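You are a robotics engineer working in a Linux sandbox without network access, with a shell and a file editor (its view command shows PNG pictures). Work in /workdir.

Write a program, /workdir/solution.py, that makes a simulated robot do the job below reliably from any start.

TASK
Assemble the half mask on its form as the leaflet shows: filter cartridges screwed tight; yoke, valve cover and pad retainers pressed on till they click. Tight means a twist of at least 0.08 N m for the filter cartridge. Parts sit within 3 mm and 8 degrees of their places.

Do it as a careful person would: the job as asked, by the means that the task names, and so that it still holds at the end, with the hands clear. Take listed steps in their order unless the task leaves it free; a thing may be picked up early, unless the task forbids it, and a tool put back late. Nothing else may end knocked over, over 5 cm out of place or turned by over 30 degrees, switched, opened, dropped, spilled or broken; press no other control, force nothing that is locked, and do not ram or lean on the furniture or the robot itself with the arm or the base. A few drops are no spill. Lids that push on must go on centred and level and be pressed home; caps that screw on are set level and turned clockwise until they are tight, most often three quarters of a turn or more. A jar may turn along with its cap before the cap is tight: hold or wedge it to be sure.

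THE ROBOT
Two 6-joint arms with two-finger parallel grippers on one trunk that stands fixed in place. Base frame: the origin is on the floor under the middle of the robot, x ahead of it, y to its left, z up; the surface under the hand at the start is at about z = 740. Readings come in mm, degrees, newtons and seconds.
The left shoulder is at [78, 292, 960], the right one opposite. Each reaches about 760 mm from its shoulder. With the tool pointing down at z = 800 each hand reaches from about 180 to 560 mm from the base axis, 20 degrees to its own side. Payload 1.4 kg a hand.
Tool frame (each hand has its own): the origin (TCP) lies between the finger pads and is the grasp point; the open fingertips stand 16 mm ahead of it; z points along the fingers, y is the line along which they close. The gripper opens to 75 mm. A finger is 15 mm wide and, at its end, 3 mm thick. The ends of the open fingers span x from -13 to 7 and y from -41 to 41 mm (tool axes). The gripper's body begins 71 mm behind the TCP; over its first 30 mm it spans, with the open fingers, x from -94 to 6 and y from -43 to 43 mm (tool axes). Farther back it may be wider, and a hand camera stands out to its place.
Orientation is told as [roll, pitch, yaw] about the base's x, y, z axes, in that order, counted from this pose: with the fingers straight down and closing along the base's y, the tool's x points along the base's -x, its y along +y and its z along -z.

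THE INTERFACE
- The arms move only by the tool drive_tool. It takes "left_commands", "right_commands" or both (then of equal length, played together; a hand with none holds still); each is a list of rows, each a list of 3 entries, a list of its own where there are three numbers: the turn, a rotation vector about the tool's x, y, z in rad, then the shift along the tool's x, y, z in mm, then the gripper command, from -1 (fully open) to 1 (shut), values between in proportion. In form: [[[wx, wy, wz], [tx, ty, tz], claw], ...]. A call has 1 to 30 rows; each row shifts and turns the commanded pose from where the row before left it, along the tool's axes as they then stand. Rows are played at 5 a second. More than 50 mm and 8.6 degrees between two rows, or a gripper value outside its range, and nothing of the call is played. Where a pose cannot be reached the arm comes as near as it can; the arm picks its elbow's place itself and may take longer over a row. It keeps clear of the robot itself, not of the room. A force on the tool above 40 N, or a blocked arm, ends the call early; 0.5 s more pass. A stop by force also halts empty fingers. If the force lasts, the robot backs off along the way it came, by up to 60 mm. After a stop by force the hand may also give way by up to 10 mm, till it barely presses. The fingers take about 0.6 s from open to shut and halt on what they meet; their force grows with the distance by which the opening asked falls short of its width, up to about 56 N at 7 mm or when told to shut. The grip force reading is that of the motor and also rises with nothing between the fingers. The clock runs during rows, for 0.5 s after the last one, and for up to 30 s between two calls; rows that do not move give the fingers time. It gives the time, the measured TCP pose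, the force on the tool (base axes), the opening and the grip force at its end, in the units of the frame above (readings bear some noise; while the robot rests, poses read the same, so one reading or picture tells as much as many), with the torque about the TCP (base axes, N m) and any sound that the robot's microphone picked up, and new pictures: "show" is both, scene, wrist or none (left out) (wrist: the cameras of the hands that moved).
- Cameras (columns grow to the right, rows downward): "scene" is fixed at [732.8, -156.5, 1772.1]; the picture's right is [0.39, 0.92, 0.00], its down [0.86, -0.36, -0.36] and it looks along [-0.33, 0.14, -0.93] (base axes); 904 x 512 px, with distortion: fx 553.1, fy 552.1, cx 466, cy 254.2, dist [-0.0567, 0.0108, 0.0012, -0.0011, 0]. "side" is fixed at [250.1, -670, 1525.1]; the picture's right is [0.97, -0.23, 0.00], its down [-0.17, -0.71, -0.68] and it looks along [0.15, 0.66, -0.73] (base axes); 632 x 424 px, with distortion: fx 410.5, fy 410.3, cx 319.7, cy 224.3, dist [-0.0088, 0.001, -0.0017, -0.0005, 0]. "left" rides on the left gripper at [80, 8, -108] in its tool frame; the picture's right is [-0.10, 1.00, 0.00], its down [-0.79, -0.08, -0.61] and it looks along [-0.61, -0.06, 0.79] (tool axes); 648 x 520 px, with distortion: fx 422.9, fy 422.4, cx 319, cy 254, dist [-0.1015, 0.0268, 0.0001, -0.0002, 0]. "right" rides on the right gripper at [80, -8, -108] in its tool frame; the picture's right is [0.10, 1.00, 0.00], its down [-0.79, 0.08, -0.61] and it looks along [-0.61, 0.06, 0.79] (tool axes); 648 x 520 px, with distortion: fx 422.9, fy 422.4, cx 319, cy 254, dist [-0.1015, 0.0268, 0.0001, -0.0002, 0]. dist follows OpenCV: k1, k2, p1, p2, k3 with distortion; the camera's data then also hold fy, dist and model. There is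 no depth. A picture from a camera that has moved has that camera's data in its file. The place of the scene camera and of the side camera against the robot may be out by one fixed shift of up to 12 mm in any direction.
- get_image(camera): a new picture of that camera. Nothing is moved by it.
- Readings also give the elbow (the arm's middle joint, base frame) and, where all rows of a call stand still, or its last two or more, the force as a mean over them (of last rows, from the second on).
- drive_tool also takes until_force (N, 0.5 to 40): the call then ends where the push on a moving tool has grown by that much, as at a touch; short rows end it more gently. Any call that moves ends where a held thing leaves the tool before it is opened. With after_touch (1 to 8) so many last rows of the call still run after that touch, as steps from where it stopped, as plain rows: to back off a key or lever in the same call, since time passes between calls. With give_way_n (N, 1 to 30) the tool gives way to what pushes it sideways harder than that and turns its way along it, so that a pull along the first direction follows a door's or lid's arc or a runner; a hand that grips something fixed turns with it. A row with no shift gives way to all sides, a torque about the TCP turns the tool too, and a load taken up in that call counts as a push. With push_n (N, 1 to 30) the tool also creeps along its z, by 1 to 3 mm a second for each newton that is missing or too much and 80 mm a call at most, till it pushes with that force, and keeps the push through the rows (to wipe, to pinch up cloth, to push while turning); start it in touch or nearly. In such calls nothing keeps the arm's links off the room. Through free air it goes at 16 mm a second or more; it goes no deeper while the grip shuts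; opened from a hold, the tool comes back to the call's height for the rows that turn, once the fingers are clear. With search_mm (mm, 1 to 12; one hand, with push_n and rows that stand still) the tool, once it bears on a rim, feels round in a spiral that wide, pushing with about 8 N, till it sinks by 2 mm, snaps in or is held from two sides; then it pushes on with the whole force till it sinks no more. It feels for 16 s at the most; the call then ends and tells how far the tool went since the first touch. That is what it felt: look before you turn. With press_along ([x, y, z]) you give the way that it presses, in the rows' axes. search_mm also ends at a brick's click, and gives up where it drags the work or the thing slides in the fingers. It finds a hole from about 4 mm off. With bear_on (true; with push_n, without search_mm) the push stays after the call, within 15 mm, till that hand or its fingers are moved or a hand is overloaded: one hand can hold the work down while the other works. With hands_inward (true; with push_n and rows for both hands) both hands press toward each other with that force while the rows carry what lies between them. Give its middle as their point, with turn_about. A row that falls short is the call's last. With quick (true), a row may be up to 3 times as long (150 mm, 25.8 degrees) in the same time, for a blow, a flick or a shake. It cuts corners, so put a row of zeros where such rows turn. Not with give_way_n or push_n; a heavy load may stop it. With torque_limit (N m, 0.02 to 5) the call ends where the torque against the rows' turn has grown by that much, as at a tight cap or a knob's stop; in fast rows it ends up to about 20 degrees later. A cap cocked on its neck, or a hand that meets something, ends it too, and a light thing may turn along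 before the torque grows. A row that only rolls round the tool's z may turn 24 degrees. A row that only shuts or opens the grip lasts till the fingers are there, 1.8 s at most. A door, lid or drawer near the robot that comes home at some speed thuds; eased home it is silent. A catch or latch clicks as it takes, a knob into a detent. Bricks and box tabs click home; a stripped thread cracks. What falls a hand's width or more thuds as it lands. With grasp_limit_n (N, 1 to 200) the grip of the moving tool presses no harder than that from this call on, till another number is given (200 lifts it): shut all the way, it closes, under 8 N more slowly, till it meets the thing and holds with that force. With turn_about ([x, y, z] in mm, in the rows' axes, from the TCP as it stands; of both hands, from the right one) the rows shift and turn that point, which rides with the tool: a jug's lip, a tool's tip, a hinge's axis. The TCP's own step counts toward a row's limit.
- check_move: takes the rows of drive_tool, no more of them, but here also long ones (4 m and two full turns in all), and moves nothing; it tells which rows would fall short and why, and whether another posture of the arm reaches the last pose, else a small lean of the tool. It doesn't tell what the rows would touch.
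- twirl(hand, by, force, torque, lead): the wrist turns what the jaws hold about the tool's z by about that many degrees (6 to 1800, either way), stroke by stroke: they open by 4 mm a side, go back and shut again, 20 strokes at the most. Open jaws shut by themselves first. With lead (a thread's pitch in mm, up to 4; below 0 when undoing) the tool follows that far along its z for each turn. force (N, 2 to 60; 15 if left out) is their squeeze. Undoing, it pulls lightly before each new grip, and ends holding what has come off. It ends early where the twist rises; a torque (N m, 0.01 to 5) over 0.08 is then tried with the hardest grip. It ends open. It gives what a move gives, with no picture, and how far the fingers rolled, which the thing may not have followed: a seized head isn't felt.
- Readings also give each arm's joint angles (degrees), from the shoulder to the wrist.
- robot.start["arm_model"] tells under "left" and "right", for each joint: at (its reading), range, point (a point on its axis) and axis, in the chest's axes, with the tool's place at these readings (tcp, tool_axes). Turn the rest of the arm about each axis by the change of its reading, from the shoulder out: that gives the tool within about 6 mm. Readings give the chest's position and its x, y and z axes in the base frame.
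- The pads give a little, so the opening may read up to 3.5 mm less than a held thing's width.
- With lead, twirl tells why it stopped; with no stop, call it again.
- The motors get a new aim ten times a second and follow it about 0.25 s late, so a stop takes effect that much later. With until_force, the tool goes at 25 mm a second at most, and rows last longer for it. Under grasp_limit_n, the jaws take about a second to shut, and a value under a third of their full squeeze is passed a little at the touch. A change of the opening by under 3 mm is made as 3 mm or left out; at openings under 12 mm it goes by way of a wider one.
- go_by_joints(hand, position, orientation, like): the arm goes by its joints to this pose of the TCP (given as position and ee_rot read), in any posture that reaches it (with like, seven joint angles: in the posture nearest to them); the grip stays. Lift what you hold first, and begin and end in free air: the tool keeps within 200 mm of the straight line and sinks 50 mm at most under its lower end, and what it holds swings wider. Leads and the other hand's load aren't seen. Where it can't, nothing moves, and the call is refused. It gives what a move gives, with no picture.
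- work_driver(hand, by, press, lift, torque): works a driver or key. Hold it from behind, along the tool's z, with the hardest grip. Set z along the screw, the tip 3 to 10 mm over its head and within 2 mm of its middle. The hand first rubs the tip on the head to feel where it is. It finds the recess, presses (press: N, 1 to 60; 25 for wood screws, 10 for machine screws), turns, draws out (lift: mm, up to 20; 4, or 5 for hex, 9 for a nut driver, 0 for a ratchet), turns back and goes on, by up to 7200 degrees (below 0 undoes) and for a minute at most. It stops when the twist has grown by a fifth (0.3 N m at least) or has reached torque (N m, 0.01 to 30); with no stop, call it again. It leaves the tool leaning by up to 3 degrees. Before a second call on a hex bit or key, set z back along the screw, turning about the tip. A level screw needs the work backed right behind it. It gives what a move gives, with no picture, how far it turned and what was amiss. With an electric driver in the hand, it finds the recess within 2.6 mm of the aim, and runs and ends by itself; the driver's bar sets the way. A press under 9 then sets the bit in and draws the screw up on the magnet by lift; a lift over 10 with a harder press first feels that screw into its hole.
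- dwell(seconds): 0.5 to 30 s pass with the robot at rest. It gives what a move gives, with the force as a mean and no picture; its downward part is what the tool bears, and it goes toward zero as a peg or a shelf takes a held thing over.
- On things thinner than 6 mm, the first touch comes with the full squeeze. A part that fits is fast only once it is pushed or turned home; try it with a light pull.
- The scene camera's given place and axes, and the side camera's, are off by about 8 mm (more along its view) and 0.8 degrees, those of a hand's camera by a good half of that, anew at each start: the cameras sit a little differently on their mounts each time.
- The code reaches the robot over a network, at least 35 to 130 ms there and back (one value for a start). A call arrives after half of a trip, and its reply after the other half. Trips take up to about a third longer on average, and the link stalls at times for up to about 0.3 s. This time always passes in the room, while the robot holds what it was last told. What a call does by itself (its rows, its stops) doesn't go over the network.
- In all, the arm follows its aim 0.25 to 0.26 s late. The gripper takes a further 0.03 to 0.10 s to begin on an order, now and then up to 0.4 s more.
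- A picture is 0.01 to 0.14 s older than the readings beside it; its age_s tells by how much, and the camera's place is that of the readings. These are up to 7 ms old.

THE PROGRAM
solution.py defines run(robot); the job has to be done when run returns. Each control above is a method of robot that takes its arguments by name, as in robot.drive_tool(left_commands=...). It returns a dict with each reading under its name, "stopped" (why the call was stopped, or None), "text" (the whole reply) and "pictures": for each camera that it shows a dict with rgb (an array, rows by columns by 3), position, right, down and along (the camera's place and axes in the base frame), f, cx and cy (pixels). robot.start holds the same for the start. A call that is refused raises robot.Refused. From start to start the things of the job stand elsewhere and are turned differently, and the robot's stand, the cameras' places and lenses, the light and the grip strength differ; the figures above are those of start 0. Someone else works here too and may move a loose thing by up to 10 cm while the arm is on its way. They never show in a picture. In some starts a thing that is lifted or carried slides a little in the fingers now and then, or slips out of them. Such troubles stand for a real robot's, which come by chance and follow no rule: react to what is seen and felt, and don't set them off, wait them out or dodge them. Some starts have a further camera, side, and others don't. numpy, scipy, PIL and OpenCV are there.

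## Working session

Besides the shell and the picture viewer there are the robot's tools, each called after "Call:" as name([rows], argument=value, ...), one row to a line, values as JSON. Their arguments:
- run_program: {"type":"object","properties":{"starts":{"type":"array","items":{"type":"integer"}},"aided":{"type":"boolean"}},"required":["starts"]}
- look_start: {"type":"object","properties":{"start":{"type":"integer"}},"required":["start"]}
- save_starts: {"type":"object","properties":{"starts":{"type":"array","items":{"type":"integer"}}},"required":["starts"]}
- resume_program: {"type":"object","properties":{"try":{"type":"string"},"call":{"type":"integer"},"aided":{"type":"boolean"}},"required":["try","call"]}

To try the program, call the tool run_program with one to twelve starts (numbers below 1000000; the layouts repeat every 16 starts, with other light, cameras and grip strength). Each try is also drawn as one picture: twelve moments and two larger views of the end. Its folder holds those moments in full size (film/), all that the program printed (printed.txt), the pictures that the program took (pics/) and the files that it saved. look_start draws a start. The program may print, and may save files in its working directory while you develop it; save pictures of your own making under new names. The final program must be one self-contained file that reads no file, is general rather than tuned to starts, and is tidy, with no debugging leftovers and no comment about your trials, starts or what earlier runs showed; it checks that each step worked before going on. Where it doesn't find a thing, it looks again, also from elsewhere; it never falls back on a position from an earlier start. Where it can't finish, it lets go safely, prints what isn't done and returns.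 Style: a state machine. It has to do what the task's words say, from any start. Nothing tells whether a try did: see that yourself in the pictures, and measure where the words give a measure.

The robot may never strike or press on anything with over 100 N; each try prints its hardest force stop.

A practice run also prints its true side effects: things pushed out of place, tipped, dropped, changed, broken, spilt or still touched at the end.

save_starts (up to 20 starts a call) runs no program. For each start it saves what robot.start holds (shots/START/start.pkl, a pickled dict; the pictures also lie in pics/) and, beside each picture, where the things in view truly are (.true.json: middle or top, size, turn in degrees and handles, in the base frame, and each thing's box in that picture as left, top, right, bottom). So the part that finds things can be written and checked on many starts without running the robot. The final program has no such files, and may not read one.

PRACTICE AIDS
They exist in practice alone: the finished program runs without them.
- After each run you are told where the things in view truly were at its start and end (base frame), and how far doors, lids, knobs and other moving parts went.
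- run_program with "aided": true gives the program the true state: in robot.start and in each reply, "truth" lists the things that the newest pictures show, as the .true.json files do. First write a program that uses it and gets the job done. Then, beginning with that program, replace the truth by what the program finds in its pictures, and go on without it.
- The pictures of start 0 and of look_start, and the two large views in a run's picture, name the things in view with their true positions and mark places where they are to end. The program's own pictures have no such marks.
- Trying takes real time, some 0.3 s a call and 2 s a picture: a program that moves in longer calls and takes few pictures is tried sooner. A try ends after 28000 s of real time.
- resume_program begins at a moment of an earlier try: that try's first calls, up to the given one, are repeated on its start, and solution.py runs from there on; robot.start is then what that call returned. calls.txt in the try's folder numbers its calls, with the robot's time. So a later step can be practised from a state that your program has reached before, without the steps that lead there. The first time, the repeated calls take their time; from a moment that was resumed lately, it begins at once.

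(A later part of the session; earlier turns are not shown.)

```bash
cd /workdir/dev; cat src/s70_bench.py
```

```text
# ---------------------------------------------------------------- looking, reaching and carrying

class Bench:
    """The two arms at the table, with everything that is known to stand on it."""

    STAND = [(0, 0, 0, 168, 435, 0, 858), (60, 300, 0, 0, 0, 50, 1010), (60, -300, 0, 0, 0, 50, 1010)]
    CRUISE = 82.0

    def __init__(self, robot, kinds):
        self.robot, self.room = robot, Map()
        readings = dict(robot.start)
        self.arms = {hand: Arm(robot, readings, self.room, hand) for hand in SIDE}
        self.things, self.clutter, self.mirages = [Thing(kind, self.room) for kind in kinds], None, []
        self.extent = {hand: 420.0 for hand in SIDE}
        self.openness = self.read_table(self.scene(robot.start)).openness()

    def all(self, kind, *states):
        return [thing for thing in self.things if thing.kind is kind and (thing.state in states or not states)]

    # ---- free space

    def lumps(self, without=()):
        """All obstacles. There may be a wall wherever the table is not known to go on."""
        walls = [(500, side * (self.extent[hand] + 175), 0, 900, 200, 0, 3000) for hand, side in SIDE.items()]
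        return np.vstack(self.STAND + walls + (self.clutter or []) + [t.kind.lumps_at(t.place) for t in self.things if t.standing and t not in without])

    def room_for(self, arm, poses, width, without=(), load=None):
        """Clearance (mm) of the hand, and of what it holds, at each pose. The fingertips may come down to the table."""
        points = hand_points(arm.hand, width)
        spheres = carried(poses, points if load is None else np.vstack([points, load]))
        lumps = self.lumps(without)
        middle, size = poses[:, :2, 3].mean(0), np.ptp(poses[:, :2, 3], axis=0).max() + 260
        near = np.hypot(*(lumps[:, :2] - middle).T) < size + np.hypot(*lumps[:, 3:5].T) + lumps[:, 5]
        lumps = np.vstack([self.STAND, lumps[near]])
        gaps = np.concatenate([clearances(part, lumps).min(-1) for part in np.array_split(spheres, len(poses) // 60 + 1)])
        upper = points[:, 2] < -30
        return np.minimum(gaps, (spheres[:, :len(points)][:, upper, 2] - points[upper, 3]).min(-1) - self.room.table)

    def comfort(self, arm, poses, width, without=(), rise=30.0):
        """How well an arm takes each pose and comes down to it; below zero where it cannot."""
        above = poses.copy()
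        above[:, 2, 3] += rise
        free = np.minimum(arm.slack(poses), arm.slack(above) + 1.5) - 2
        score, fit = np.full(len(poses), -99.0), free > 0
        if fit.any():
            gap = np.minimum(self.room_for(arm, poses[fit], width, without), self.room_for(arm, above[fit], width, without)) - 3
            least, roll = np.minimum(free[fit], gap * 1.5), joints_for(arm.hand, poses[fit])[:, 5]
            score[fit] = np.where(least > 0, 1 + 14 * np.tanh(least / 14) + 4 * np.exp(-(roll / 60) ** 2), -99)
        return score

    def way(self, arm, T, without=(), speed=40.0):
        """Joint angles that lead to a pose by rising, swinging over at a safe height and coming down; None if there is no free way."""
        start, load = arm.tool, arm.load_points()
        points = np.vstack([hand_points(arm.hand, arm.width), load])

        def via(end, height, inward):
            spheres = carried(end, points)
            lift = Z * max(0.0, self.room.table + height - (spheres[:, 2] - spheres[:, 3]).min())
            out = unit((end[:3, 3] - waist(arm.hand)) * (1, 1, 0))
            options = [turned(moved(end, lift - out * inward), np.cross(out, Z) * lean * DEG, end[:3, 3] + lift) for lean in (0, 15, 30)]
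            options += [moved(end, lift - out * back) for back in (15, 30, 60, 100)]
            return next((V for V in options if arm.slack(V) > 0.5), None)

        best = (-np.inf, None)
        for height, inward in itertools.product((self.CRUISE, 125, 160, 200), (0, -40, 50)):
            first, last = via(start, height, inward), via(T, height, inward)
            if first is None or last is None:
                continue
            qa, qb = joints_for(arm.hand, first), joints_for(arm.hand, last)
            over = qa + (qb - qa) * eased(int(max(apart(first, last)[0], 5 * np.abs(qb - qa).max()) / speed * 1.3) + 1)[:, None]
            up = arm.line(start, first, 25)
            path = np.vstack([up, over, arm.line(last, T, 25)])
            if np.isnan(path).any():
                continue
            poses = np.array([chain(arm.hand, q)[0] for q in path])
            if arm.slack(poses).min() < min(0, arm.slack(start) - 1, arm.slack(T) - 1):
                continue
            ends = self.room_for(arm, np.array([start, T]), arm.width, without, load)
            wanted = np.min([gap - 2 + 0.15 * np.linalg.norm(poses[:, :3, 3] - end[:3, 3], axis=1) for gap, end in zip(ends, (start, T))], 0)
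            spheres = carried(poses[len(up):][:len(over)], points)
            margin = min((self.room_for(arm, poses, arm.width, without, load) - np.minimum(wanted, 22)).min(),
                         (spheres[..., 2] - spheres[..., 3]).min() - self.room.table - self.CRUISE + 10)
            best = max(best, (margin, path), key=lambda option: option[0])
            if margin >= 0:
                break
        return best[1] if best[0] > -8 else None

    def travel(self, arm, T):
        way = self.way(arm, T)
        if way is None:
            raise Trouble("there is no free way")
        arm.go(way)

    def approach(self, arm, T, height):
        """Travel to a height over a pose, or as near to that height as the arm reaches."""
        heights = [h for h in np.linspace(height, min(height, 20), 8) if arm.slack(raised(T, h)) > 0.5]
        if not heights:
            raise Trouble("a pose is out of reach")
        self.travel(arm, raised(T, heights[0]))

    def back_off(self, arm):
        """Rise from whatever the hand may touch."""
        arm.drift = np.eye(4)
        heights = [h for h in (30, 20, 10) if arm.slack(raised(arm.tool, h)) > 0]
        if heights and arm.tool[2, 3] < self.room.table + 150:
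            arm.move(raised(arm.tool, heights[0]), speed=6)

    def park(self, arm, aside=390):
        T = pose((225, min(aside, self.extent[arm.hand] - 125) * SIDE[arm.hand], 960), leaning(0, 5))
        if apart(arm.tool, T)[0] > 25:
            self.travel(arm, T)

    def use(self, arm):
        """An arm, with the other one out of its way."""
        self.park(next(other for other in self.arms.values() if other is not arm))
        return arm

    def nearest_arm(self, point):
        return self.arms["left" if point[1] > 0 else "right"]

    def look_at(self, arm, point, turn=0.0, distance=300.0):
        """Bring a hand's camera to face a point from about that far, and take a picture; None if it cannot."""
        bearing = bearing_of(point - waist(arm.hand))
        options = [(leaning(bearing + turn * k, tilt), distance * far) for far in (1, 1.2, 1.5) for k in (1, 0.5, 0) for tilt in (5, 15, 25, -10, -25)]
        poses = np.array([pose(point - R @ (arm.eye[:3, 3] + far * np.array([-0.45, 0, 0.89])), R) for R, far in options])
        usable = (arm.slack(poses) > 6) & (self.room_for(arm, poses, 75) > 25) & (poses[:, 2, 3] > self.room.table + 95)
        self.use(arm).grip(75)
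        way = next((way for way in (self.way(arm, T) for T in poses[usable][:4]) if way is not None), None)
        if way is None:
            return None
        arm.go(way)
        return arm.view()

    # ---- sight

    def hiders(self, view, arm, thing, T):
        """Other things that may stand between the camera and a thing at T (camera frame)."""
        back = inv(arm.seen_tool() @ view.tool)
        others = [(t.kind, back @ t.place) for t in self.things if t is not thing and t.standing and t.kind.shape.solids]
        if arm.load and arm.load is not thing:
            others.append((arm.load.kind, inv(view.tool) @ arm.in_hand))

        def in_the_way(kind, place):
            (a, ra), (b, rb) = [(apply(P, Z * k.height / 2), np.hypot(k.radius, k.height / 2)) for k, P in ((kind, place), (thing.kind, T))]
            da, db = np.linalg.norm(a), np.linalg.norm(b)
            return da - ra < db + rb and np.arccos(np.clip(a @ b / da / db, -1, 1)) < ra / da + rb / db

        return [(kind.shape, place) for kind, place in others if in_the_way(kind, place)]

    def fit(self, arm, view, thing, turn=0.0):
        """Fit a thing in a hand's picture, near where the map has it."""
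        T, S, _ = self.room.predict(view, thing.slot)
        if thing.state == "stray":
            T, S = T @ thing.lean, S + spread(T @ thing.lean, 0, (5, 5, 0))
        search = int(np.clip(3 * np.sqrt(S[3, 3] + S[4, 4]) * view.focal[0] / max(T[2, 3], 60), 6, 70))
        hiders, fits = self.hiders(view, arm, thing, T), []
        for reaches in ((7, 4, 3), (22, 16, 11, 7, 4, 3))[:1 + (search > 25)]:
            fits.append(Fit(view, thing.kind.shape, T @ upright((0, 0, 0), turn), S, search, hiders, reaches=reaches))
            if fits[0].score > 0.82:
                break
        return max(fits, key=lambda fit: fit.score)

    def see(self, arm, view, thing):
        """A good fit of a thing, which also corrects the map and the arm's drift; else None."""
        fit = self.fit(arm, view, thing)
        if fit.score < (0.42 if thing.state == "fixed" and thing.kind.radius > 25 else 0.55) or fit.count < 20 or fit.surprise > 6:
            return None
        if thing.state == "stray":
            thing.stands(self.room.camera(view) @ fit.T, 3, 3, "stray")
        else:
            self.room.learn(view, thing.slot, fit)
        arm.drift = thing.place @ inv(fit.T) @ inv(self.room.camera(view))
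        return fit

    def see_anew(self, arm, view, thing):
        """See a loose thing that may have been shifted a little, or whose turn may have been misjudged."""
        thing.loosen(4)
        if thing.kind.period and thing.standing and self.fit(arm, view, thing).score < 0.62:
            place = thing.place
            thing.stands(place, 10)
            scores = {}
            for turn in sorted(np.arange(-thing.kind.period / 2, thing.kind.period / 2, 15), key=lambda turn: (abs(wrap(turn, 90)) > 20, abs(turn))):
                scores[turn] = self.fit(arm, view, thing, turn).score
                if scores[turn] > 0.68:
                    break
            thing.stands(place @ upright((0, 0, 0), max(scores, key=scores.get)), 10)
        return self.see(arm, view, thing)

    def see_all(self, arm, view):
        """See whatever stands well inside a picture, the largest first; gives the things that were seen."""
        found = []
        for thing in sorted((t for t in self.things if t.standing and t.kind is not LEAFLET), key=lambda t: -t.kind.radius):
            seen = apply(inv(self.room.camera(view)) @ thing.place, circle(0.7 * thing.kind.radius, 0))
            if view.shows(seen).mean() > 0.7 and seen[:, 2].mean() < 450 and self.see(arm, view, thing):
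                found.append(thing)
        return found

    def see_load(self, arm, view):
        """Fit the held thing, which tells how it lies in the hand. A slip makes for a wider search."""
        kind, back = arm.load.kind, inv(view.tool)
        hiders, best = self.hiders(view, arm, arm.load, back @ arm.in_hand), None
        for guess, shift, turn in ((arm.gripped, 0.7, 2), (arm.in_hand, 2, 5), (arm.in_hand, 5, 10)):
            T = back @ guess
            S = spread(T, shift, np.multiply((1, 1, bool(kind.period)), turn))
            fits = [Fit(view, shape, T, S, int(7 * shift), hiders, back @ arm.in_hand, (7, 4, 3) if shift < 1 else (12, 8, 5, 3)) for shape in arm.shapes]
            fit, shape = max(zip(fits, arm.shapes), key=lambda pair: pair[0].score)
            if fit.count >= 15 and fit.score > (best.score + 0.06 if best else 0.5):
                best, arm.shapes = fit, [shape]
                if shift > 1:
                    arm.gripped = view.tool @ fit.T
            if best and best.score > 0.62 and best.surprise < 3:
                break
        if best:
            arm.in_hand = view.tool @ best.T
        return best

    # ---- finding

    def scene(self, reply):
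        """The scene camera's picture in a reply, with the arms marked."""
        picture = Picture(reply["pictures"]["scene"])
        picture.pose = stepped(picture.pose, self.room.state[Map.SCENE])
        for arm in self.arms.values():
            picture.mask_balls(arm_balls(arm.hand, arm.q, arm.width))
        return picture

    def read_table(self, picture):
        survey = Survey(picture, self.room.table)
        self.extent = {hand: max(far, self.extent[hand]) for hand, far in survey.extent().items()}
        return survey

    def pictures(self):
        """Ever more pictures of the table: the scene camera's with the arms here and there, then the hands'."""
        for aside in (390, 170):
            for arm in self.arms.values():
                self.park(arm, aside)
            yield self.scene(self.robot.get_image(camera="scene"))
        yield from self.hand_views()

    def hand_views(self, first=()):
        """The hands' pictures of the `first` (point, turn, distance), then of the whole table."""
        table = [(np.array([x, y, self.room.table]), 0, 380) for y in (420, 140, -140, -420) for x in (360, 620)]
        for point, turn, distance in [*first, *table]:
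            view = self.look_at(self.nearest_arm(point), point, turn, distance)
            if view:
                view.pose = self.room.camera(view)
                yield view

    def survey(self, needed, wary=None):
        """Find the things that are not fixed yet; look on from elsewhere while one of the `needed` kinds is short.
        A part of the kind `wary` may have overturned, so only plain sightings count for it."""
        sought, sightings, first = [t for t in self.things if t.state in ("missing", "loose", "stray")], [], None
        kinds = list(dict.fromkeys(t.kind for t in sought))
        for count, picture in enumerate(self.pictures()):
            survey = self.read_table(picture)
            sightings = distinct(sightings + [s for s in survey.find(kinds) if self.believable(s, s.kind is wary)])
            first = first or survey
            sure = [s.kind for s in sightings if s.score > (0.45, 0.3, 0.25)[min(count, 2)]]
            if all(sure.count(kind) >= sum(t.kind is kind for t in sought) for kind in (kinds if count == 0 else needed)):
                break
        for kind in kinds:
            things = [t for t in sought if t.kind is kind]
            self.assign(things, [s for s in sightings if s.kind is kind][:len(things)])
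        self.openness = first.openness()
        if self.clutter is None:
            standing = [t for t in self.things if t.standing]
            self.clutter = first.clutter(standing)
            self.extent = {hand: max([far] + [SIDE[hand] * t.place[1, 3] + 130 for t in standing]) for hand, far in self.extent.items()}

    def believable(self, sighting, wary):
        at = sighting.place[:3, 3]
        fixtures = [t for t in self.things if t.state == "fixed" and t.kind in (FORM, LEAFLET)]
        known = any(apart(t.place, sighting.place)[0] < 12 for t in self.all(sighting.kind, "loose"))
        mirages = sum(kind is sighting.kind and np.linalg.norm(spot - at) < 25 for kind, spot in self.mirages)
        doubtful = wary and not known and (sighting.score < 0.4 or mirages)
        return mirages < 2 and not doubtful and not any(covers(t.kind, t.place, at) for t in fixtures)

    def assign(self, things, sightings):
        """Things that are sighted where the map has them stay; the others take the remaining sightings."""
        for thing in list(things):
            same = [s for s in sightings if thing.standing and apart(s.place, thing.place)[0] < 12]
            if same:
                things.remove(thing)
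                sightings.remove(same[0])
        for thing, sighting in itertools.zip_longest(things, sightings):
            if sighting is None:
                thing.state = "missing"
            else:
                by_hand = sighting.picture.tool is not None
                thing.stands(sighting.place, 12 if by_hand else 4, state="fixed" if thing.kind in (FORM, LEAFLET) else "loose")
                if not by_hand:
                    self.room.tie_to_scene(thing.slot, sighting.picture.pose)

    # ---- finding a part that has fallen

    def hunt(self, thing):
        """Look for a part in any pose, first where it was last known. One that is seen from two sides is stray, or loose again."""
        kind, last = thing.kind, np.minimum(thing.place[:3, 3], (np.inf, np.inf, self.room.table + 50))
        clues = self.clues(kind, self.scene(self.robot.get_image(camera="scene")))
        for view in self.hand_views([(point, turn, 250) for turn in (0, 40) for point in [last, *clues[:2]]]):
            arm = self.arms[view.hand]
            for clue in self.clues(kind, view)[:3]:
                score, place = self.fit_anyhow(arm, view, thing, clue)
                if score < 0.55 or not self.unexplained(kind, apply(place, kind.middle)[None]):
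                    continue
                thing.stands(place, 10, 8, "stray")
                second = self.look_at(arm, apply(place, kind.middle), -30, 200)
                if second and self.see(arm, second, thing):
                    if lean_of(thing.place) < 6 and thing.place[2, 3] < self.room.table + 5:
                        thing.stands(upright((*thing.place[:2, 3], self.room.table), yaw_of(thing.place)), 4)
                    return True
                break
        thing.stands(pose(last), 50, state="missing")
        return False

    def clues(self, kind, picture):
        """Where a part's middle may be: on the line of sight to a patch of its colour, lying on whatever is there."""
        survey, eye, found = Survey(picture, self.room.table), picture.pose[:3, 3], []
        for seed in (survey.seeds(kind, "magenta") if kind is CARTRIDGE else []) + survey.seeds(kind):
            line = seed + np.arange(160, -50, -2)[:, None] * (eye - seed) / (eye - seed)[2]
            gaps = np.minimum(clearances(np.c_[line, np.zeros(len(line))], self.lumps()), line[:, 2] - self.room.table)
            middle = line[np.argmax(gaps < 0.45 * kind.height)]
            if self.unexplained(kind, line) and gaps[0] > 0 and all(np.linalg.norm(middle - other) > kind.radius for other in found):
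                found.append(middle)
        return found

    def unexplained(self, kind, points):
        """Whether none of the points lies in a known part of this kind."""
        return all(np.linalg.norm(points - apply(t.place, kind.middle), axis=1).min() > kind.radius for t in self.all(kind, "loose", "fixed"))

    def fit_anyhow(self, arm, view, thing, middle):
        """The best score and pose of a part that lies in any way near a point; in doubt it is right side up."""
        kind, back, found = thing.kind, inv(view.pose), []
        for place in kind.tumbles(middle):
            T = back @ place
            fit = Fit(view, kind.shape, T, spread(T, 12, (12, 12, 12 * bool(kind.period))), 40, self.hiders(view, arm, thing, T), reaches=(16, 10, 6, 4, 3))
            found.append(((fit.score - 0.0004 * lean_of(view.pose @ fit.T)) * (fit.count > 30), view.pose @ fit.T))
        return max(found, key=lambda fit: fit[0])
```

```bash
cd /workdir/dev; cat src/s60_arm.py src/s55_things.py; cat dbg.py
```

```text
# ---------------------------------------------------------------- moving an arm

class Trouble(Exception):
    """A step did not work out."""


def eased(n):
    """n shares from just above 0 up to 1, slow at both ends."""
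    t = np.arange(1, n + 1) / n
    return t - 0.6 * np.sin(2 * np.pi * t) / (2 * np.pi)


def between(A, B, share):
    return pose(A[:3, 3] + share * (B[:3, 3] - A[:3, 3]), A[:3, :3] @ rot(share * rotvec(A[:3, :3].T @ B[:3, :3])))


def apart(A, B):
    """Distance (mm) and angle (degrees) between two poses."""
    return np.linalg.norm(A[:3, 3] - B[:3, 3]), np.linalg.norm(rotvec(A[:3, :3].T @ B[:3, :3])) / DEG


def angles_of(T):
    """A tool's roll, pitch and yaw, as the robot tells them."""
    return Rotation.from_matrix(T[:3, :3] @ DOWN.T).as_euler("xyz", degrees=True).tolist()


class Arm:
    """One arm, moved in true poses: joint offsets and friction are made up for here."""

    FRICTION = np.array([0.17, 0.33, 0.17, 0.2, 0.2, 0.2])
    MOST_BIAS = np.array([0.6 * DEG] * 3 + [3, 3, 5])

    def __init__(self, robot, readings, room, hand):
        self.robot, self.readings, self.room, self.hand = robot, readings, room, hand
        self.aim, self.aim_doubt, self.claw = self.read, self.doubt(2.0, 0.3), -1.0
        self.mount, self.views = inv(self.read) @ Picture(robot.start["pictures"][hand]).pose, 1
        self.eye, self.eye_doubt = self.mount, spread(inv(self.mount), 0, 0, 5.0, 0.3)
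        self.heard, self.drift, self.bias, self.settled = "", np.eye(4), np.zeros(6), 0
        self.load, self.held_width, self.shapes, self.in_hand, self.gripped = None, 0.0, [], np.eye(4), np.eye(4)

    def reading(self, name):
        return self.readings[f"{self.hand}_{name}"]

    @property
    def read(self):
        return pose(self.reading("position"), Rotation.from_euler("xyz", self.reading("ee_rot"), degrees=True).as_matrix() @ DOWN)

    @property
    def q(self):
        """The true joint angles."""
        q = joints_for(self.hand, self.read)
        return q + self.room.joint_error(self.hand, q)

    @property
    def tool(self):
        return chain(self.hand, self.q)[0]

    @property
    def width(self):
        return self.reading("grip_width")

    def slack(self, poses):
        """Degrees from the nearest joint limit at each true pose."""
        return slack(joints_for(self.hand, poses) - self.room.state[Map.OFFSETS[self.hand]])

    def call(self, control, **arguments):
        reply = getattr(self.robot, control)(**arguments)
        self.readings.update(reply)
        self.heard += reply.get("heard") or ""
        if self.load and (self.width < 0.6 * self.held_width or "left the tool" in (reply.get("stopped") or "")):
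            thing, self.load, self.aim, self.aim_doubt = self.load, None, self.read, self.doubt(10.0, 2.0)
            thing.stands(self.tool @ self.in_hand, 50, state="missing")
            raise Trouble(f"the {thing.kind.name} slipped out of the fingers")
        return reply

    def play(self, aims, **options):
        """Send aims (in the motors' own terms) as rows; gives the reason of an early stop, if any."""
        rows = []
        for aim in aims:
            distance, angle = apart(self.aim, aim)
            self.aim_doubt = self.aim_doubt + self.doubt(0.1 * np.sqrt(distance), 0.008 * np.sqrt(distance))
            count = int(max(distance / 48, angle / 8.3)) + 1
            for T in [between(self.aim, aim, (k + 1) / count) for k in range(count)]:
                step, self.aim = inv(self.aim) @ T, T
                rows.append([rotvec(step).tolist(), step[:3, 3].tolist(), float(self.claw)])
        for first in range(0, len(rows), 30):
            reply = self.call("drive_tool", **{self.hand + "_commands": rows[first:first + 30]}, **options)
            stop = reply["stopped"] or next((key for key in reply if "out of reach" in key), None)
            if stop:
                self.aim, self.aim_doubt = self.read, self.doubt(10.0, 2.0)
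                return stop
        return None

    @staticmethod
    def doubt(shift, turn):
        return np.diag(np.repeat((turn * DEG, shift), 3) ** 2)

    def trim(self, q):
        """The motors' aim wanders off the sum of the rows: correct it by where the arm came to rest in free air."""
        T, axes, points = chain(self.hand, q)
        play = np.c_[axes, np.cross(axes, T[:3, 3] - points)].T * DEG * (0.1, 0.13, 0.15, 0.15, 0.15, 0.2)
        weight = np.linalg.inv(self.aim_doubt + play @ play.T + self.doubt(0.45, 0.04))
        miss = difference(self.read, T)
        miss *= min(1.0, 6 / np.sqrt(miss @ weight @ miss + 1e-9))
        self.aim = stepped(self.aim, self.aim_doubt @ weight @ miss)
        self.aim_doubt = self.aim_doubt - self.aim_doubt @ weight @ self.aim_doubt

    def leads(self, q, force, point):
        """How far (degrees) the soft joints must be led for `point` (tool frame) to push with a force."""
        T, axes, points = chain(self.hand, q)
        return np.cross(axes, apply(T, point) - points) @ force / 1000 / STIFFNESS / DEG

    def bearing(self, q):
        """The joints' lead that bears the held thing's weight."""
        return self.leads(q, Z * self.load.kind.weight, self.in_hand[:3, 3]) if self.load else 0

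    def motor_angles(self, q):
        return q - self.room.joint_error(self.hand, q - self.room.joint_error(self.hand, q))

    def motor_pose(self, angles):
        return chain(self.hand, np.clip(angles, LIMITS[:, 0] + 0.3, LIMITS[:, 1] - 0.3))[0]

    def follow(self, path, pushes=None, free=True, **options):
        """Follow true joint angles. Each joint is led by its friction while it turns, by the load, and by `pushes` (degrees).
        In free air a last rocking of the aim, within the friction, brings each joint to its place from either side."""
        now, lead, aims = joints_for(self.hand, self.read), np.zeros(6), []
        for q, push in zip(path, np.zeros_like(path) if pushes is None else pushes):
            step = self.motor_angles(q) - now
            step[np.abs(step) < 0.02] = 0
            lead, now = np.where(step == 0, lead, np.sign(step) * self.FRICTION), now + step
            aims.append(now + lead + self.bearing(q) + push)
        aims += [now + self.bearing(q) + self.FRICTION * k for k in (1, 1, -1, -1, 0)] if free else [aims[-1]] * 2
        stop = self.play([self.motor_pose(aim) for aim in aims], **options)
        if free and stop:
            raise Trouble(f"the arm was stopped: {stop}")
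        if free and slack(now) > 1:
            self.trim(now)
        return stop

    def go(self, way):
        """Follow a long way, after which the last picture's correction no longer holds."""
        self.drift, self.settled = np.eye(4), 0
        self.follow(way)

    def work(self, steps, point, **options):
        """Go through (pose, force) steps, one a row, with `point` (tool frame) pushing by that force."""
        path = joints_for(self.hand, inv(self.drift) @ np.array([T for T, _ in steps]))
        if np.isnan(path).any():
            raise Trouble("a pose is out of reach")
        return self.follow(path, [self.leads(q, force, point) for q, (_, force) in zip(path, steps)], free=False, **options)

    def seen_tool(self):
        """The tool's pose as corrected by the latest picture."""
        return self.drift @ self.tool

    def load_points(self):
        """Spheres round the held thing, in the tool frame."""
        if not self.load:
            return np.zeros((0, 4))
        x, y, length, breadth, radius, top = self.load.kind.lumps[0]
        rings = [(x + (length + radius) * np.cos(a), y + (breadth + radius) * np.sin(a), z) for a in np.arange(12) * np.pi / 6 for z in (0, top)]
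        return np.c_[apply(self.in_hand, rings), np.zeros(24)]

    def line(self, start, end, speed):
        """Joint angles along the straight way between two poses, about `speed` mm a row apart."""
        distance, angle = apart(start, end)
        return joints_for(self.hand, np.array([between(start, end, s) for s in eased(int(max(distance, 6 * angle) / speed * 1.3) + 1)]))

    def move(self, T, speed=15.0, **options):
        path = self.line(self.tool, inv(self.drift) @ T, speed)
        if np.isnan(path).any():
            raise Trouble("a pose is out of reach")
        return self.follow(path, **options)

    def jump(self, T):
        """A short move in free air, given to the joints as an absolute aim; it repeats better than rows do."""
        q = joints_for(self.hand, inv(self.drift) @ T)
        if np.isnan(q).any():
            raise Trouble("a pose is out of reach")
        wanted = self.motor_angles(q)
        aim = self.motor_pose(wanted + np.tanh((wanted - joints_for(self.hand, self.read)) / 0.3) * self.FRICTION + self.bearing(q))
        sent = stepped(aim, self.bias)
        try:
            reply = self.call("go_by_joints", hand=self.hand, position=sent[:3, 3].tolist(), orientation=angles_of(sent),
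                              like=self.reading("joint angles"))
        except self.robot.Refused:
            return self.move(T, speed=4)
        if reply["stopped"] or apart(self.seen_tool(), T)[0] > 11:
            self.aim, self.aim_doubt, self.bias = self.read, self.doubt(10.0, 2.0), np.zeros(6)
            raise Trouble("something is in the hand's way")
        self.aim, self.aim_doubt = aim, self.doubt(0.6, 0.1)

    def settle(self, T, point=TIP, within=0.6, level=1.5, tries=8):
        """Come to rest at a pose from a little above, again and again till `point` (tool frame) is near enough to its place."""
        miss = self.seen_tool()[:3, 3] - T[:3, 3]
        if miss[2] > 10 and np.hypot(*miss[:2]) > 2.5:
            self.move(raised(T, miss[2]), speed=3)
        if miss[2] > 18:
            self.move(raised(T, 9), speed=7)
        for _ in range(tries):
            self.jump(raised(T, 5))
            self.jump(T)
            self.settled += 1
            self.bias = np.clip(self.bias - difference(self.seen_tool(), T) / min(self.settled + 0.3, 4), -self.MOST_BIAS, self.MOST_BIAS)
            miss = apply(self.seen_tool(), point) - apply(T, point)
            if np.hypot(*miss[:2]) < within and abs(miss[2]) < level or miss[2] < -7:
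                return

    def grip(self, width, **options):
        """Set the opening (mm) without moving the arm."""
        self.claw = float(np.clip(1 - 2 * width / 75.5, -1, 1))
        for _ in range(3):
            if not self.play([self.aim] * 3, **options):
                break

    def relax(self):
        """Set the aim right where the arm is, so that it neither presses nor creeps."""
        now = joints_for(self.hand, self.read)
        self.play([self.motor_pose(now + self.bearing(now))])

    def feel_for_seat(self):
        """Let the held part, which bears on a rim, feel round for its way down."""
        self.play([self.aim] * 3, push_n=6, search_mm=3, press_along=(-Z @ self.seen_tool()[:3, :3]).tolist())
        self.aim, self.aim_doubt = self.read, self.doubt(10.0, 2.0)
        self.jump(self.seen_tool())

    def take(self, thing, grip, width):
        """Shut the fingers on a thing that stands between them."""
        kind, in_hand = thing.kind, inv(self.seen_tool()) @ thing.place
        self.relax()
        self.grip(0, grasp_limit_n=kind.squeeze)
        if not max((1 - kind.softness) * width - 7.5, 2) < self.width < width + 4:
            raise Trouble(f"the fingers met the {kind.name} badly, at {self.width:.0f} mm")
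        in_hand[1, 3] = inv(grip)[1, 3]
        self.load, self.held_width, self.in_hand, self.gripped, thing.state = thing, self.width, in_hand, in_hand, "held"
        self.shapes = [kind.shape.squashed(in_hand[1, :3], share) for share in np.arange(1, 0.999 - kind.softness, -0.025)]

    def let_go(self, play):
        """Open by `play` mm more than the held thing's own width; fingers that jam inside a rim rise out of it."""
        width, self.load = min(self.width / (1 - self.load.kind.softness) + play, 75), None
        for _ in range(3):
            self.grip(width)
            if self.width > width - 4:
                return
            self.grip(self.width - 3.5)
            self.move(raised(self.seen_tool(), 2.5), speed=1.5, free=False)

    def view(self):
        """A new picture from this hand. Its camera's place is steadier than the pose reading, and replaces it."""
        picture = Picture(self.call("get_image", camera=self.hand)["pictures"][self.hand])
        self.views += 1
        self.mount = stepped(self.mount, difference(inv(self.read) @ picture.pose, self.mount) / self.views)
        read = picture.pose @ inv(self.mount)
        self.readings.update({self.hand + "_position": read[:3, 3], self.hand + "_ee_rot": angles_of(read)})
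        picture.hand, picture.q = self.hand, joints_for(self.hand, read)
        if self.width > 60 and np.trace(self.eye_doubt[3:, 3:]) > 0.02:
            self.find_eye(picture)
        picture.mask_hand(self.eye, self.width)
        return picture

    def find_eye(self, picture):
        """Place the camera on the hand by the outline of the open fingers."""
        unknown = np.trace(self.eye_doubt[3:, 3:]) > 9
        fit = Fit(picture, fingers_shape(self.hand, self.width), inv(self.eye), self.eye_doubt,
                  search=56 * unknown, reaches=(20, 12, 7, 4, 3) if unknown else (4, 3))
        if fit.score > 0.7:
            self.eye, self.eye_doubt = inv(fit.T), fit.covariance
        return fit


# ---------------------------------------------------------------- things, grips and obstacles

def raised(T, height):
    return moved(T, Z * height)


def leaning(azimuth, tilt):
    """Tool axes that point `tilt` degrees off the vertical toward `azimuth` and close level."""
    return rot(Z * azimuth * DEG) @ rot(-Y * tilt * DEG) @ DOWN


class Kind:
    """A sort of part. `holds` are (x, y, width, azimuths, cost); the fingertips go `level` mm over its foot."""

    TILTS = np.r_[np.arange(-25, 45, 3.0), np.arange(46.5, 52, 1.5), np.arange(52, 61.0)]
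    AROUND = np.arange(-180, 180, 7.5)

    def __init__(self, name, shape, radius, height, width=0.0, level=0.0, ledge=0.0, squeeze=20.0, period=0.0, softness=0.0, weight=0.0, holds=None, lumps=None):
        self.name, self.shape, self.radius, self.height, self.ledge = name, shape, radius, height, ledge
        self.level, self.squeeze, self.period, self.softness, self.weight = level, squeeze, period, softness, weight
        self.lumps, self.middle = np.array(lumps or [(0, 0, 0, 0, radius, height)], float), Z * height / 2
        self.grips, self.tilts, self.widths, self.costs = map(np.array, zip(*[
            (self.grip(x, y, azimuth, tilt, span), tilt, span, cost(azimuth) + 0.4 * max(tilt - 45, 0))
            for x, y, span, azimuths, cost in holds or [(0, 0, width, self.AROUND, lambda azimuth: 0)]
            for azimuth in azimuths for tilt in self.TILTS]))

    def grip(self, x, y, azimuth, tilt, width=0.0):
        """The tool's pose in the part's frame, with the fingers' lowest corner just short of (x, y).
< truncated lines 301-304 >
... tilt >= 0 else -4.0
        level = self.level + stretch * max(0.72 * self.height - 2.5 - self.level, 0)
        return pose((x, y, level) - R @ corner - short * rot(Z * azimuth * DEG)[:, 0], R)

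    def tumbles(self, middle):
        """Poses in which this part may have come to lie about a point. Only the round ones are thought to overturn."""
        for lean in (0, 20) if self.period else np.linspace(0, 180, 9):
            for azimuth in np.linspace(0, 2 * np.pi, max(1, round(14 * np.sin(lean * DEG))), endpoint=False):
                for yaw in np.arange(0, max(self.period, 1), 20):
                    R = rot(rot(Z * azimuth)[:, 0] * lean * DEG) @ rot(Z * yaw * DEG)
                    yield pose(middle - R @ self.middle, R)

    def lumps_at(self, T):
        """Rounded boxes that stand for this part at a pose: x, y, yaw, half length, half width, radius, top."""
        middles = apply(T, np.c_[self.lumps[:, :2], self.lumps[:, 5]])
        return np.c_[middles[:, :2], np.full(len(middles), yaw_of(T)), self.lumps[:, 2:5], middles[:, 2]]


def port_hold(x, y):
    """Fingers on a port bear the facepiece best where they close along the line to its middle."""
    return x, y, 30.7, Kind.AROUND, lambda azimuth: 10 * abs(np.cos(np.arctan2(y, x) - azimuth * DEG)) ** 2


FORM = Kind("form", form_shape(), 128, 46, period=360, lumps=[(0, 0, *PLATE[:2], 0, 10), (-8, 0, 0, 0, 54, 46), (20, 0, 0, 0, 42, 46)])
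LEAFLET = Kind("leaflet", leaflet_shape(), 220, 260, period=360, lumps=[(12 * k + 80, 0, 80, 212, 0, 21.7 * (k + 1)) for k in range(12)])
FACEPIECE = Kind("facepiece", facepiece_shape(), 67, 67, level=63, ledge=7, squeeze=45, period=360, weight=0.7,
                 holds=[port_hold(*at) for at in PORTS.values()],
                 lumps=[(-8, 0, 0, 0, 60, 42), (20, 0, 0, 0, 47, 42), (-8, 0, 0, 0, 50, 56), (18, 0, 0, 0, 40, 56), (*LUG, 3.3, 7.7, 0, 62)]
                 + [(*at, 0, 0, radius, top) for at in PORTS.values() for radius, top in ((19, 58.6), (15.4, 67))])
YOKE = Kind("yoke", yoke_shape(), 47, 12, level=3.5, squeeze=35, period=180, lumps=[(0, 0, 46, 10, 0, 12)],
            holds=[(x * end, 0, width, (90 + 90 * end,), lambda azimuth, cost=cost: cost)
                   for end in (-1, 1) for x, width, cost in ((0, 14.7, 0), (24, 11.5, 4), (41, 19.8, 9))])
OUTLET = Kind("outlet valve", valve_shape("orange"), 10.5, 16, width=9, level=8, squeeze=20, softness=0.25)
INLET = Kind("inlet valve", valve_shape("yellow"), 10.5, 16, width=9, level=8, squeeze=20, softness=0.25)
COVER = Kind("valve cover", can_shape(18.9, 24.85, 0.1, "dark", (15.34,)), 19, 25, width=38, level=11, squeeze=25)
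CARTRIDGE = Kind("cartridge", cartridge_shape(), 29, 36, width=57.5, level=20, squeeze=25, weight=0.5)
PAD = Kind("dust pad", can_shape(22, 9.8, 0.4, "any"), 22, 10, width=44, level=6.3, squeeze=8, softness=0.35)
RETAINER = Kind("retainer", can_shape(29.5, 13.4, 0.2, "blue", (26.25, 13.7, 12.0)), 29.5, 13.5, width=59, level=4, squeeze=20)


class Thing:
    """One part: where it stands, and whether it is missing, loose, held, fixed, or stray (lying anyhow, after a fall)."""

    def __init__(self, kind, room):
        self.kind, self.room, self.slot, self.state, self.lean = kind, room, room.add(), "missing", np.eye(4)

    def stands(self, T, doubt, lift=0.3, state="loose"):
        self.room.put(self.slot, T if self.kind.period else pose(T[:3, 3]), (doubt, doubt, lift, 0.8 * doubt * bool(self.kind.period)))
        self.state, self.lean = state, inv(self.room.place(self.slot)) @ T if state == "stray" else np.eye(4)

    def loosen(self, doubt, lift=0.0):
        self.room.loosen(self.slot, (doubt, doubt, lift, 0.8 * doubt * bool(self.kind.period)))

    @property
    def place(self):
        return self.room.place(self.slot) @ self.lean

    @property
    def standing(self):
        return self.state in ("loose", "fixed")


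def hand_points(hand, width):
    """Spheres (x, y, z, radius) on the hand's outside, in the tool frame."""
    points = []
    for side in (-1, 1):
        c = finger_corners(width, side)
        for a, b, n in ((4, 8, 10), (3, 2, 4), (2, 1, 4), (4, 5, 3), (5, 6, 8)):
            points += [(*p, 0) for p in np.linspace(c[a], c[b], n)]
        points += [(x, side * y, z, 3) for x in (4, -44, -91) for y, z in ((max(width / 2 + 22, 40), -65), (45, -98))]
    points += [(x, y, -68, 3) for x in (4, -91) for y in (-20, 0, 20)]
    points += [(-44, 0, z, radius) for z, radius in ((-125, 38), (-166, 38), (-225, 55))]
    points += [(x, 8 * SIDE[hand], -110, radius) for x, radius in ((20, 8), (40, 8), (60, 8), (82, 12))]
    return np.array(points, float)


def arm_balls(hand, q, width):
    """Spheres that cover a whole arm, in the base frame."""
    T, axes, joints = chain(hand, q)
    links = [(*p, 62) for a, b in zip(joints[1:4], joints[2:5]) for p in np.linspace(a, b, 8)]
    motors = [(*joints[2], 100), (*joints[4], 90), (*joints[4] + 60 * SIDE[hand] * axes[4], 80)]
    return np.vstack([links, motors, carried(T, hand_points(hand, width)) + (0, 0, 0, 30)])


def clearances(points, lumps):
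    """Distance from spheres (any leading shape, by 4) to the nearest of the lumps."""
    x, y, yaw, length, breadth, radius, top = lumps.T.astype(np.float32)
    points = points.astype(np.float32)
    dx, dy, cos, sin = points[..., :1] - x, points[..., 1:2] - y, np.cos(yaw * DEG), np.sin(yaw * DEG)
    aside = np.hypot(np.maximum(np.abs(dx * cos + dy * sin) - length, 0), np.maximum(np.abs(dy * cos - dx * sin) - breadth, 0)) - radius
    above = points[..., 2:3] - top
    distance = np.where((aside > 0) & (above > 0), np.hypot(aside, above), np.maximum(aside, above))
    return distance.min(-1) - points[..., 3]


def carried(poses, points):
    """Spheres given in the tool frame, at each of the tool's poses."""
    centres = points[:, :3] @ np.swapaxes(poses[..., :3, :3], -1, -2) + poses[..., None, :3, 3]
    return np.concatenate([centres, np.broadcast_to(points[:, 3:], centres.shape[:-1] + (1,))], -1)


# ---- debugging hooks (development only)
import pickle, time, io, traceback, os
np.set_printoptions(suppress=True, precision=2, linewidth=220)
DBG = dict(n=0, view=None, im=None, log=open('log.txt', 'w'), t0=time.time(), calls=0, t=0, truth=None, raw=None, step=0)
RESUME, STOP_AFTER = None, None
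def log(*a):
    print(*a, file=DBG['log']); DBG['log'].flush()
def _flush():
    if DBG['im'] is not None: cv2.imwrite('v%03d.jpg' % (DBG['n'] - 1), DBG['im'][::-1, ::-1, ::-1], [1, 80])
    DBG['im'] = None
_view = Arm.view
def view_(self):
    _flush(); v = _view(self); raw = DBG['raw']
    v.n = DBG['n']; DBG['n'] += 1; DBG['view'] = v
    DBG['im'] = cv2.resize((255 * (v.rgb / 255).clip(0, 1) ** .7).astype(np.uint8), None, fx=2, fy=2, interpolation=cv2.INTER_CUBIC)
    data = dict(raw['pictures'][self.hand]); rgb = data.pop('rgb')
    pickle.dump(dict(data=data, call=DBG['calls'], eye=self.eye, mount=self.mount, width=self.width, hand=self.hand, truth=raw.get('truth'), in_hand=self.in_hand, load=self.load and self.load.kind.name, tool=self.seen_tool(), gripped=self.gripped, room=(self.room.state.copy(), self.room.cover.astype(np.float32)),
                     things=[(t.kind.name, t.state) for t in DBG['job'].bench.things]), open('v%03d.pkl' % v.n, 'wb'))
    return v
Arm.view = view_
_fit = Fit.__init__
def fit_(self, picture, shape, *a, **k):
    _fit(self, picture, shape, *a, **k); DBG['fit'] = self
Fit.__init__ = fit_
def draw(f):
    if f.count and DBG['im'] is not None:
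        for q, h in zip(f.outline.pixels, f.hits):
            cv2.circle(DBG['im'], tuple(np.rint((q * 2 + .5) * 4).astype(int)), 4, (0, 255, 0) if h > .5 else (255, 0, 0), -1, cv2.LINE_AA, 2)
def fs(r=None): f = r or DBG['fit']; draw(f); return 's %.2f n %d sur %.1f' % (f.score, f.count, getattr(f, 'surprise', 0))
_see = Bench.see
def see_(self, arm, view, thing, *a, **k):
    r = _see(self, arm, view, thing, *a, **k)
    log('    v%03d see' % view.n, thing.kind.name, 'OK' if r else 'FAIL', fs(), 'at', thing.place[:3, 3].round(1), '%.1f' % yaw_of(thing.place), 'drift', (arm.seen_tool()[:3, 3] - arm.tool[:3, 3]).round(1)); return r
Bench.see = see_
_sl = Bench.see_load
def sl_(self, arm, view, *a, **k):
    old = arm.in_hand.copy(); r = _sl(self, arm, view, *a, **k)
    log('    v%03d load' % view.n, arm.load.kind.name, 'OK' if r else 'FAIL', fs(r), 'moved', (arm.in_hand[:3, 3] - old[:3, 3]).round(1), (rotvec(arm.in_hand @ inv(old)) / DEG).round(1), 'w %.1f' % arm.width); return r
Bench.see_load = sl_
_jump = Arm.jump
def jump_(self, T):
    try: _jump(self, T)
    finally:
        d = (self.seen_tool() - T)[:3, 3]; DBG.setdefault('jumps', open('jumps.txt', 'w') if 'jumps' not in DBG else None)
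        print(DBG['calls'], self.hand, self.settled, *T[:3, 3].round(1), *d.round(2), *self.bias[3:].round(2), *self.q.round(2), self.load.kind.weight if self.load else -1, file=DBG['jumps'], flush=True)
        if np.abs(d).max() > 6: log('      jump miss', d.round(1), 'F', self.reading('force'))
Arm.jump = jump_
_settle = Arm.settle
def settle_(self, T, point=TIP, *a, **k):
    n = self.settled; r = _settle(self, T, point, *a, **k); log('      settle', self.settled - n, (apply(self.seen_tool(), point) - apply(T, point)).round(1)); return r
Arm.settle = settle_
def _moved(name):
    f = getattr(Arm, name)
    def g(self, *a, **k):
        T = self.read; r = f(self, *a, **k); d = (self.read - T)[:3, 3]
        if np.abs(d).max() > .7: log('      ' + name, np.round(a, 1), 'moved', d.round(1))
        return r
    setattr(Arm, name, g)
_moved('grip'); _moved('relax')
_work = Arm.work
def work_(self, steps, *a, **k):
    r = _work(self, steps, *a, **k); log('      work', len(steps), np.round(steps[-1][1], 1), 'F', self.reading('force'), 'T', self.reading('wrist_torque'), 'az %.0f' % yaw_of(self.tool @ pose(turn=DOWN)), r); return r
Arm.work = work_
_sight = Job.sight
def sight_(self, **k):
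    E = _sight(self, **k); log('   sight', E[:3, 3], (rotvec(E) / DEG).round(1)); return E
Job.sight = sight_
_measure = Job.measure
def measure_(self, seat, *a):
    E = _measure(self, seat, *a); log('   measure', seat.kind.name, None if E is None else E[:3, 3]); return E
Job.measure = measure_
_fa = Bench.fit_anyhow
def fa_(self, arm, view, thing, middle):
    r = _fa(self, arm, view, thing, middle); log('    v%03d anyhow' % view.n, middle.round(), '-> %.2f' % r[0], apply(r[1], thing.kind.middle).round(), 'lean %.0f' % lean_of(r[1]), '|', short(DBG['truth'])); return r
Bench.fit_anyhow = fa_
def short(T=None, near=None):
    T = T or DBG['truth'] or []
    return ' '.join('%s:%d,%d,%d/%d/%d' % (''.join(w[:3] for w in t['name'].split()), *t['centre'], t['yaw'], t['tilt']) for t in T if t['centre'][2] > 768 or t['tilt'] > 3)
class Counting:
    def __init__(self, robot): self.r = robot; self.start = robot.start; self.Refused = robot.Refused
    def __getattr__(self, name):
        f = getattr(self.r, name)
        def g(**k):
            try: r = f(**k)
            except self.Refused as e: log('  REFUSED', name, e); raise
            DBG['calls'] += 1; DBG['raw'] = r; DBG['t'] = r.get('t', DBG['t'])
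            if r.get('pictures'): DBG['truth'] = r.get('truth')
            if r.get('stopped'): log('  t=%.0f c%d STOPPED' % (DBG['t'], DBG['calls']), r['stopped'])
            extra = {k: v for k, v in r.items() if k not in ('pictures', 'text', 'truth', 't', 'stopped', 'stops so far', 'taken') and not k.startswith(('left_', 'right_', 'chest', 'left joints', 'right joints'))}
            if extra and (r.get('stopped') or list(extra) != DBG.get('extra') or 'heard' in extra): log('  t=%.0f c%d reply' % (DBG['t'], DBG['calls']), extra)
            DBG['extra'] = list(extra)
            return r
        return g
def _ids(robot):
    ids = {'robot': robot}
    for n, v in globals().items():
        if isinstance(v, Kind) or isinstance(v, type) and n in ('Job', 'Bench', 'Arm', 'Map', 'Thing', 'Seat', 'Carry', 'State'): ids[n] = v
    ids.update({'State.' + s.name: s for s in State}); return ids
def save(job):
    names = {id(v): n for n, v in _ids(job.robot).items()}
    class P(pickle.Pickler):
        def persistent_id(self, o): return 'none' if isinstance(o, Shape) else names.get(id(o))
    job.bench.arms['left'].readings.pop('pictures', None); job.bench.arms['left'].readings.pop('truth', None)
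    P(open('state_%d.pkl' % DBG['calls'], 'wb')).dump((job, DBG['calls'], DBG['t']))
def restore(robot, path):
    ids = dict(_ids(robot), none=None)
    class U(pickle.Unpickler):
        def persistent_load(self, n): return ids[n]
    job, DBG['calls'], DBG['t'] = U(open(path, 'rb')).load()
    robot.start = dict(pickle.load(open('/workdir/shots/0/start.pkl', 'rb'))); fresh = Job(robot)
    for o, f in [(job, fresh), (job.bench, fresh.bench), *zip(job.seats, fresh.seats), *zip(job.bench.arms.values(), fresh.bench.arms.values()), *zip(job.bench.things, fresh.bench.things)]:
        for k, v in vars(f).items():
            if k not in vars(o) or isinstance(o, Seat) and k in ('local', 'mouth', 'rest', 'within', 'span', 'leans'): setattr(o, k, v)
    for a in job.bench.arms.values():
        if a.load: a.shapes = [a.load.kind.shape.squashed(a.in_hand[1, :3], share) for share in np.arange(1, 0.999 - a.load.kind.softness, -0.025)]
    return job
_print = print
def run(robot):
    global print
    def print(*a, **k):
        _print(*a, **k)
        if not k: log('!!', *a)
    robot = Counting(robot)
    job = DBG['job'] = restore(robot, RESUME) if RESUME else Job(robot)
    if RESUME and job.state is State.FETCH: job.state = State.CHOOSE
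    while job.state is not State.END:
        save(job); seat = job.seat
        log('== c%d t%.0f wall %.0f cpu %.0f' % (DBG['calls'], DBG['t'], time.time() - DBG['t0'], time.process_time()), job.state.name, seat and seat.kind.name, job.arm and job.arm.hand, '|', short())
        state = job.state
        try: job.step()
        except Exception: log(traceback.format_exc()); _flush(); raise
        _flush()
        if state is State.CHOOSE and job.state is State.FETCH:
            c, k = job.carry, job.thing.kind; log('  plan', k.name, job.thing.place[:2, 3], '%.1f' % c.score, c.arm.hand, 'tilt %.0f' % (np.arctan2(-c.grip[2, 0], -c.grip[2, 2]) / DEG), 'w', c.width, job.thing.state, '%.0f' % lean_of(job.thing.place), 'spot', None if c.spot is None else c.spot[:2, 3])
        if state is State.SURVEY: log('  things', ' | '.join('%s %s %d,%d' % (t.kind.name[:6], t.state[:3], *t.place[:2, 3]) for t in job.bench.things), 'clutter', len(job.bench.clutter or []))
        if state is State.CALIBRATE: log('  offsets', job.bench.room.state[:19], [a.eye[:3, 3] for a in job.bench.arms.values()])
        if STOP_AFTER and STOP_AFTER(job): break
    log('== end c%d t%.0f wall %.0f' % (DBG['calls'], DBG['t'], time.time() - DBG['t0']), 'done', sum(s.done for s in job.seats), 'troubles', [s.troubles for s in job.seats])
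```

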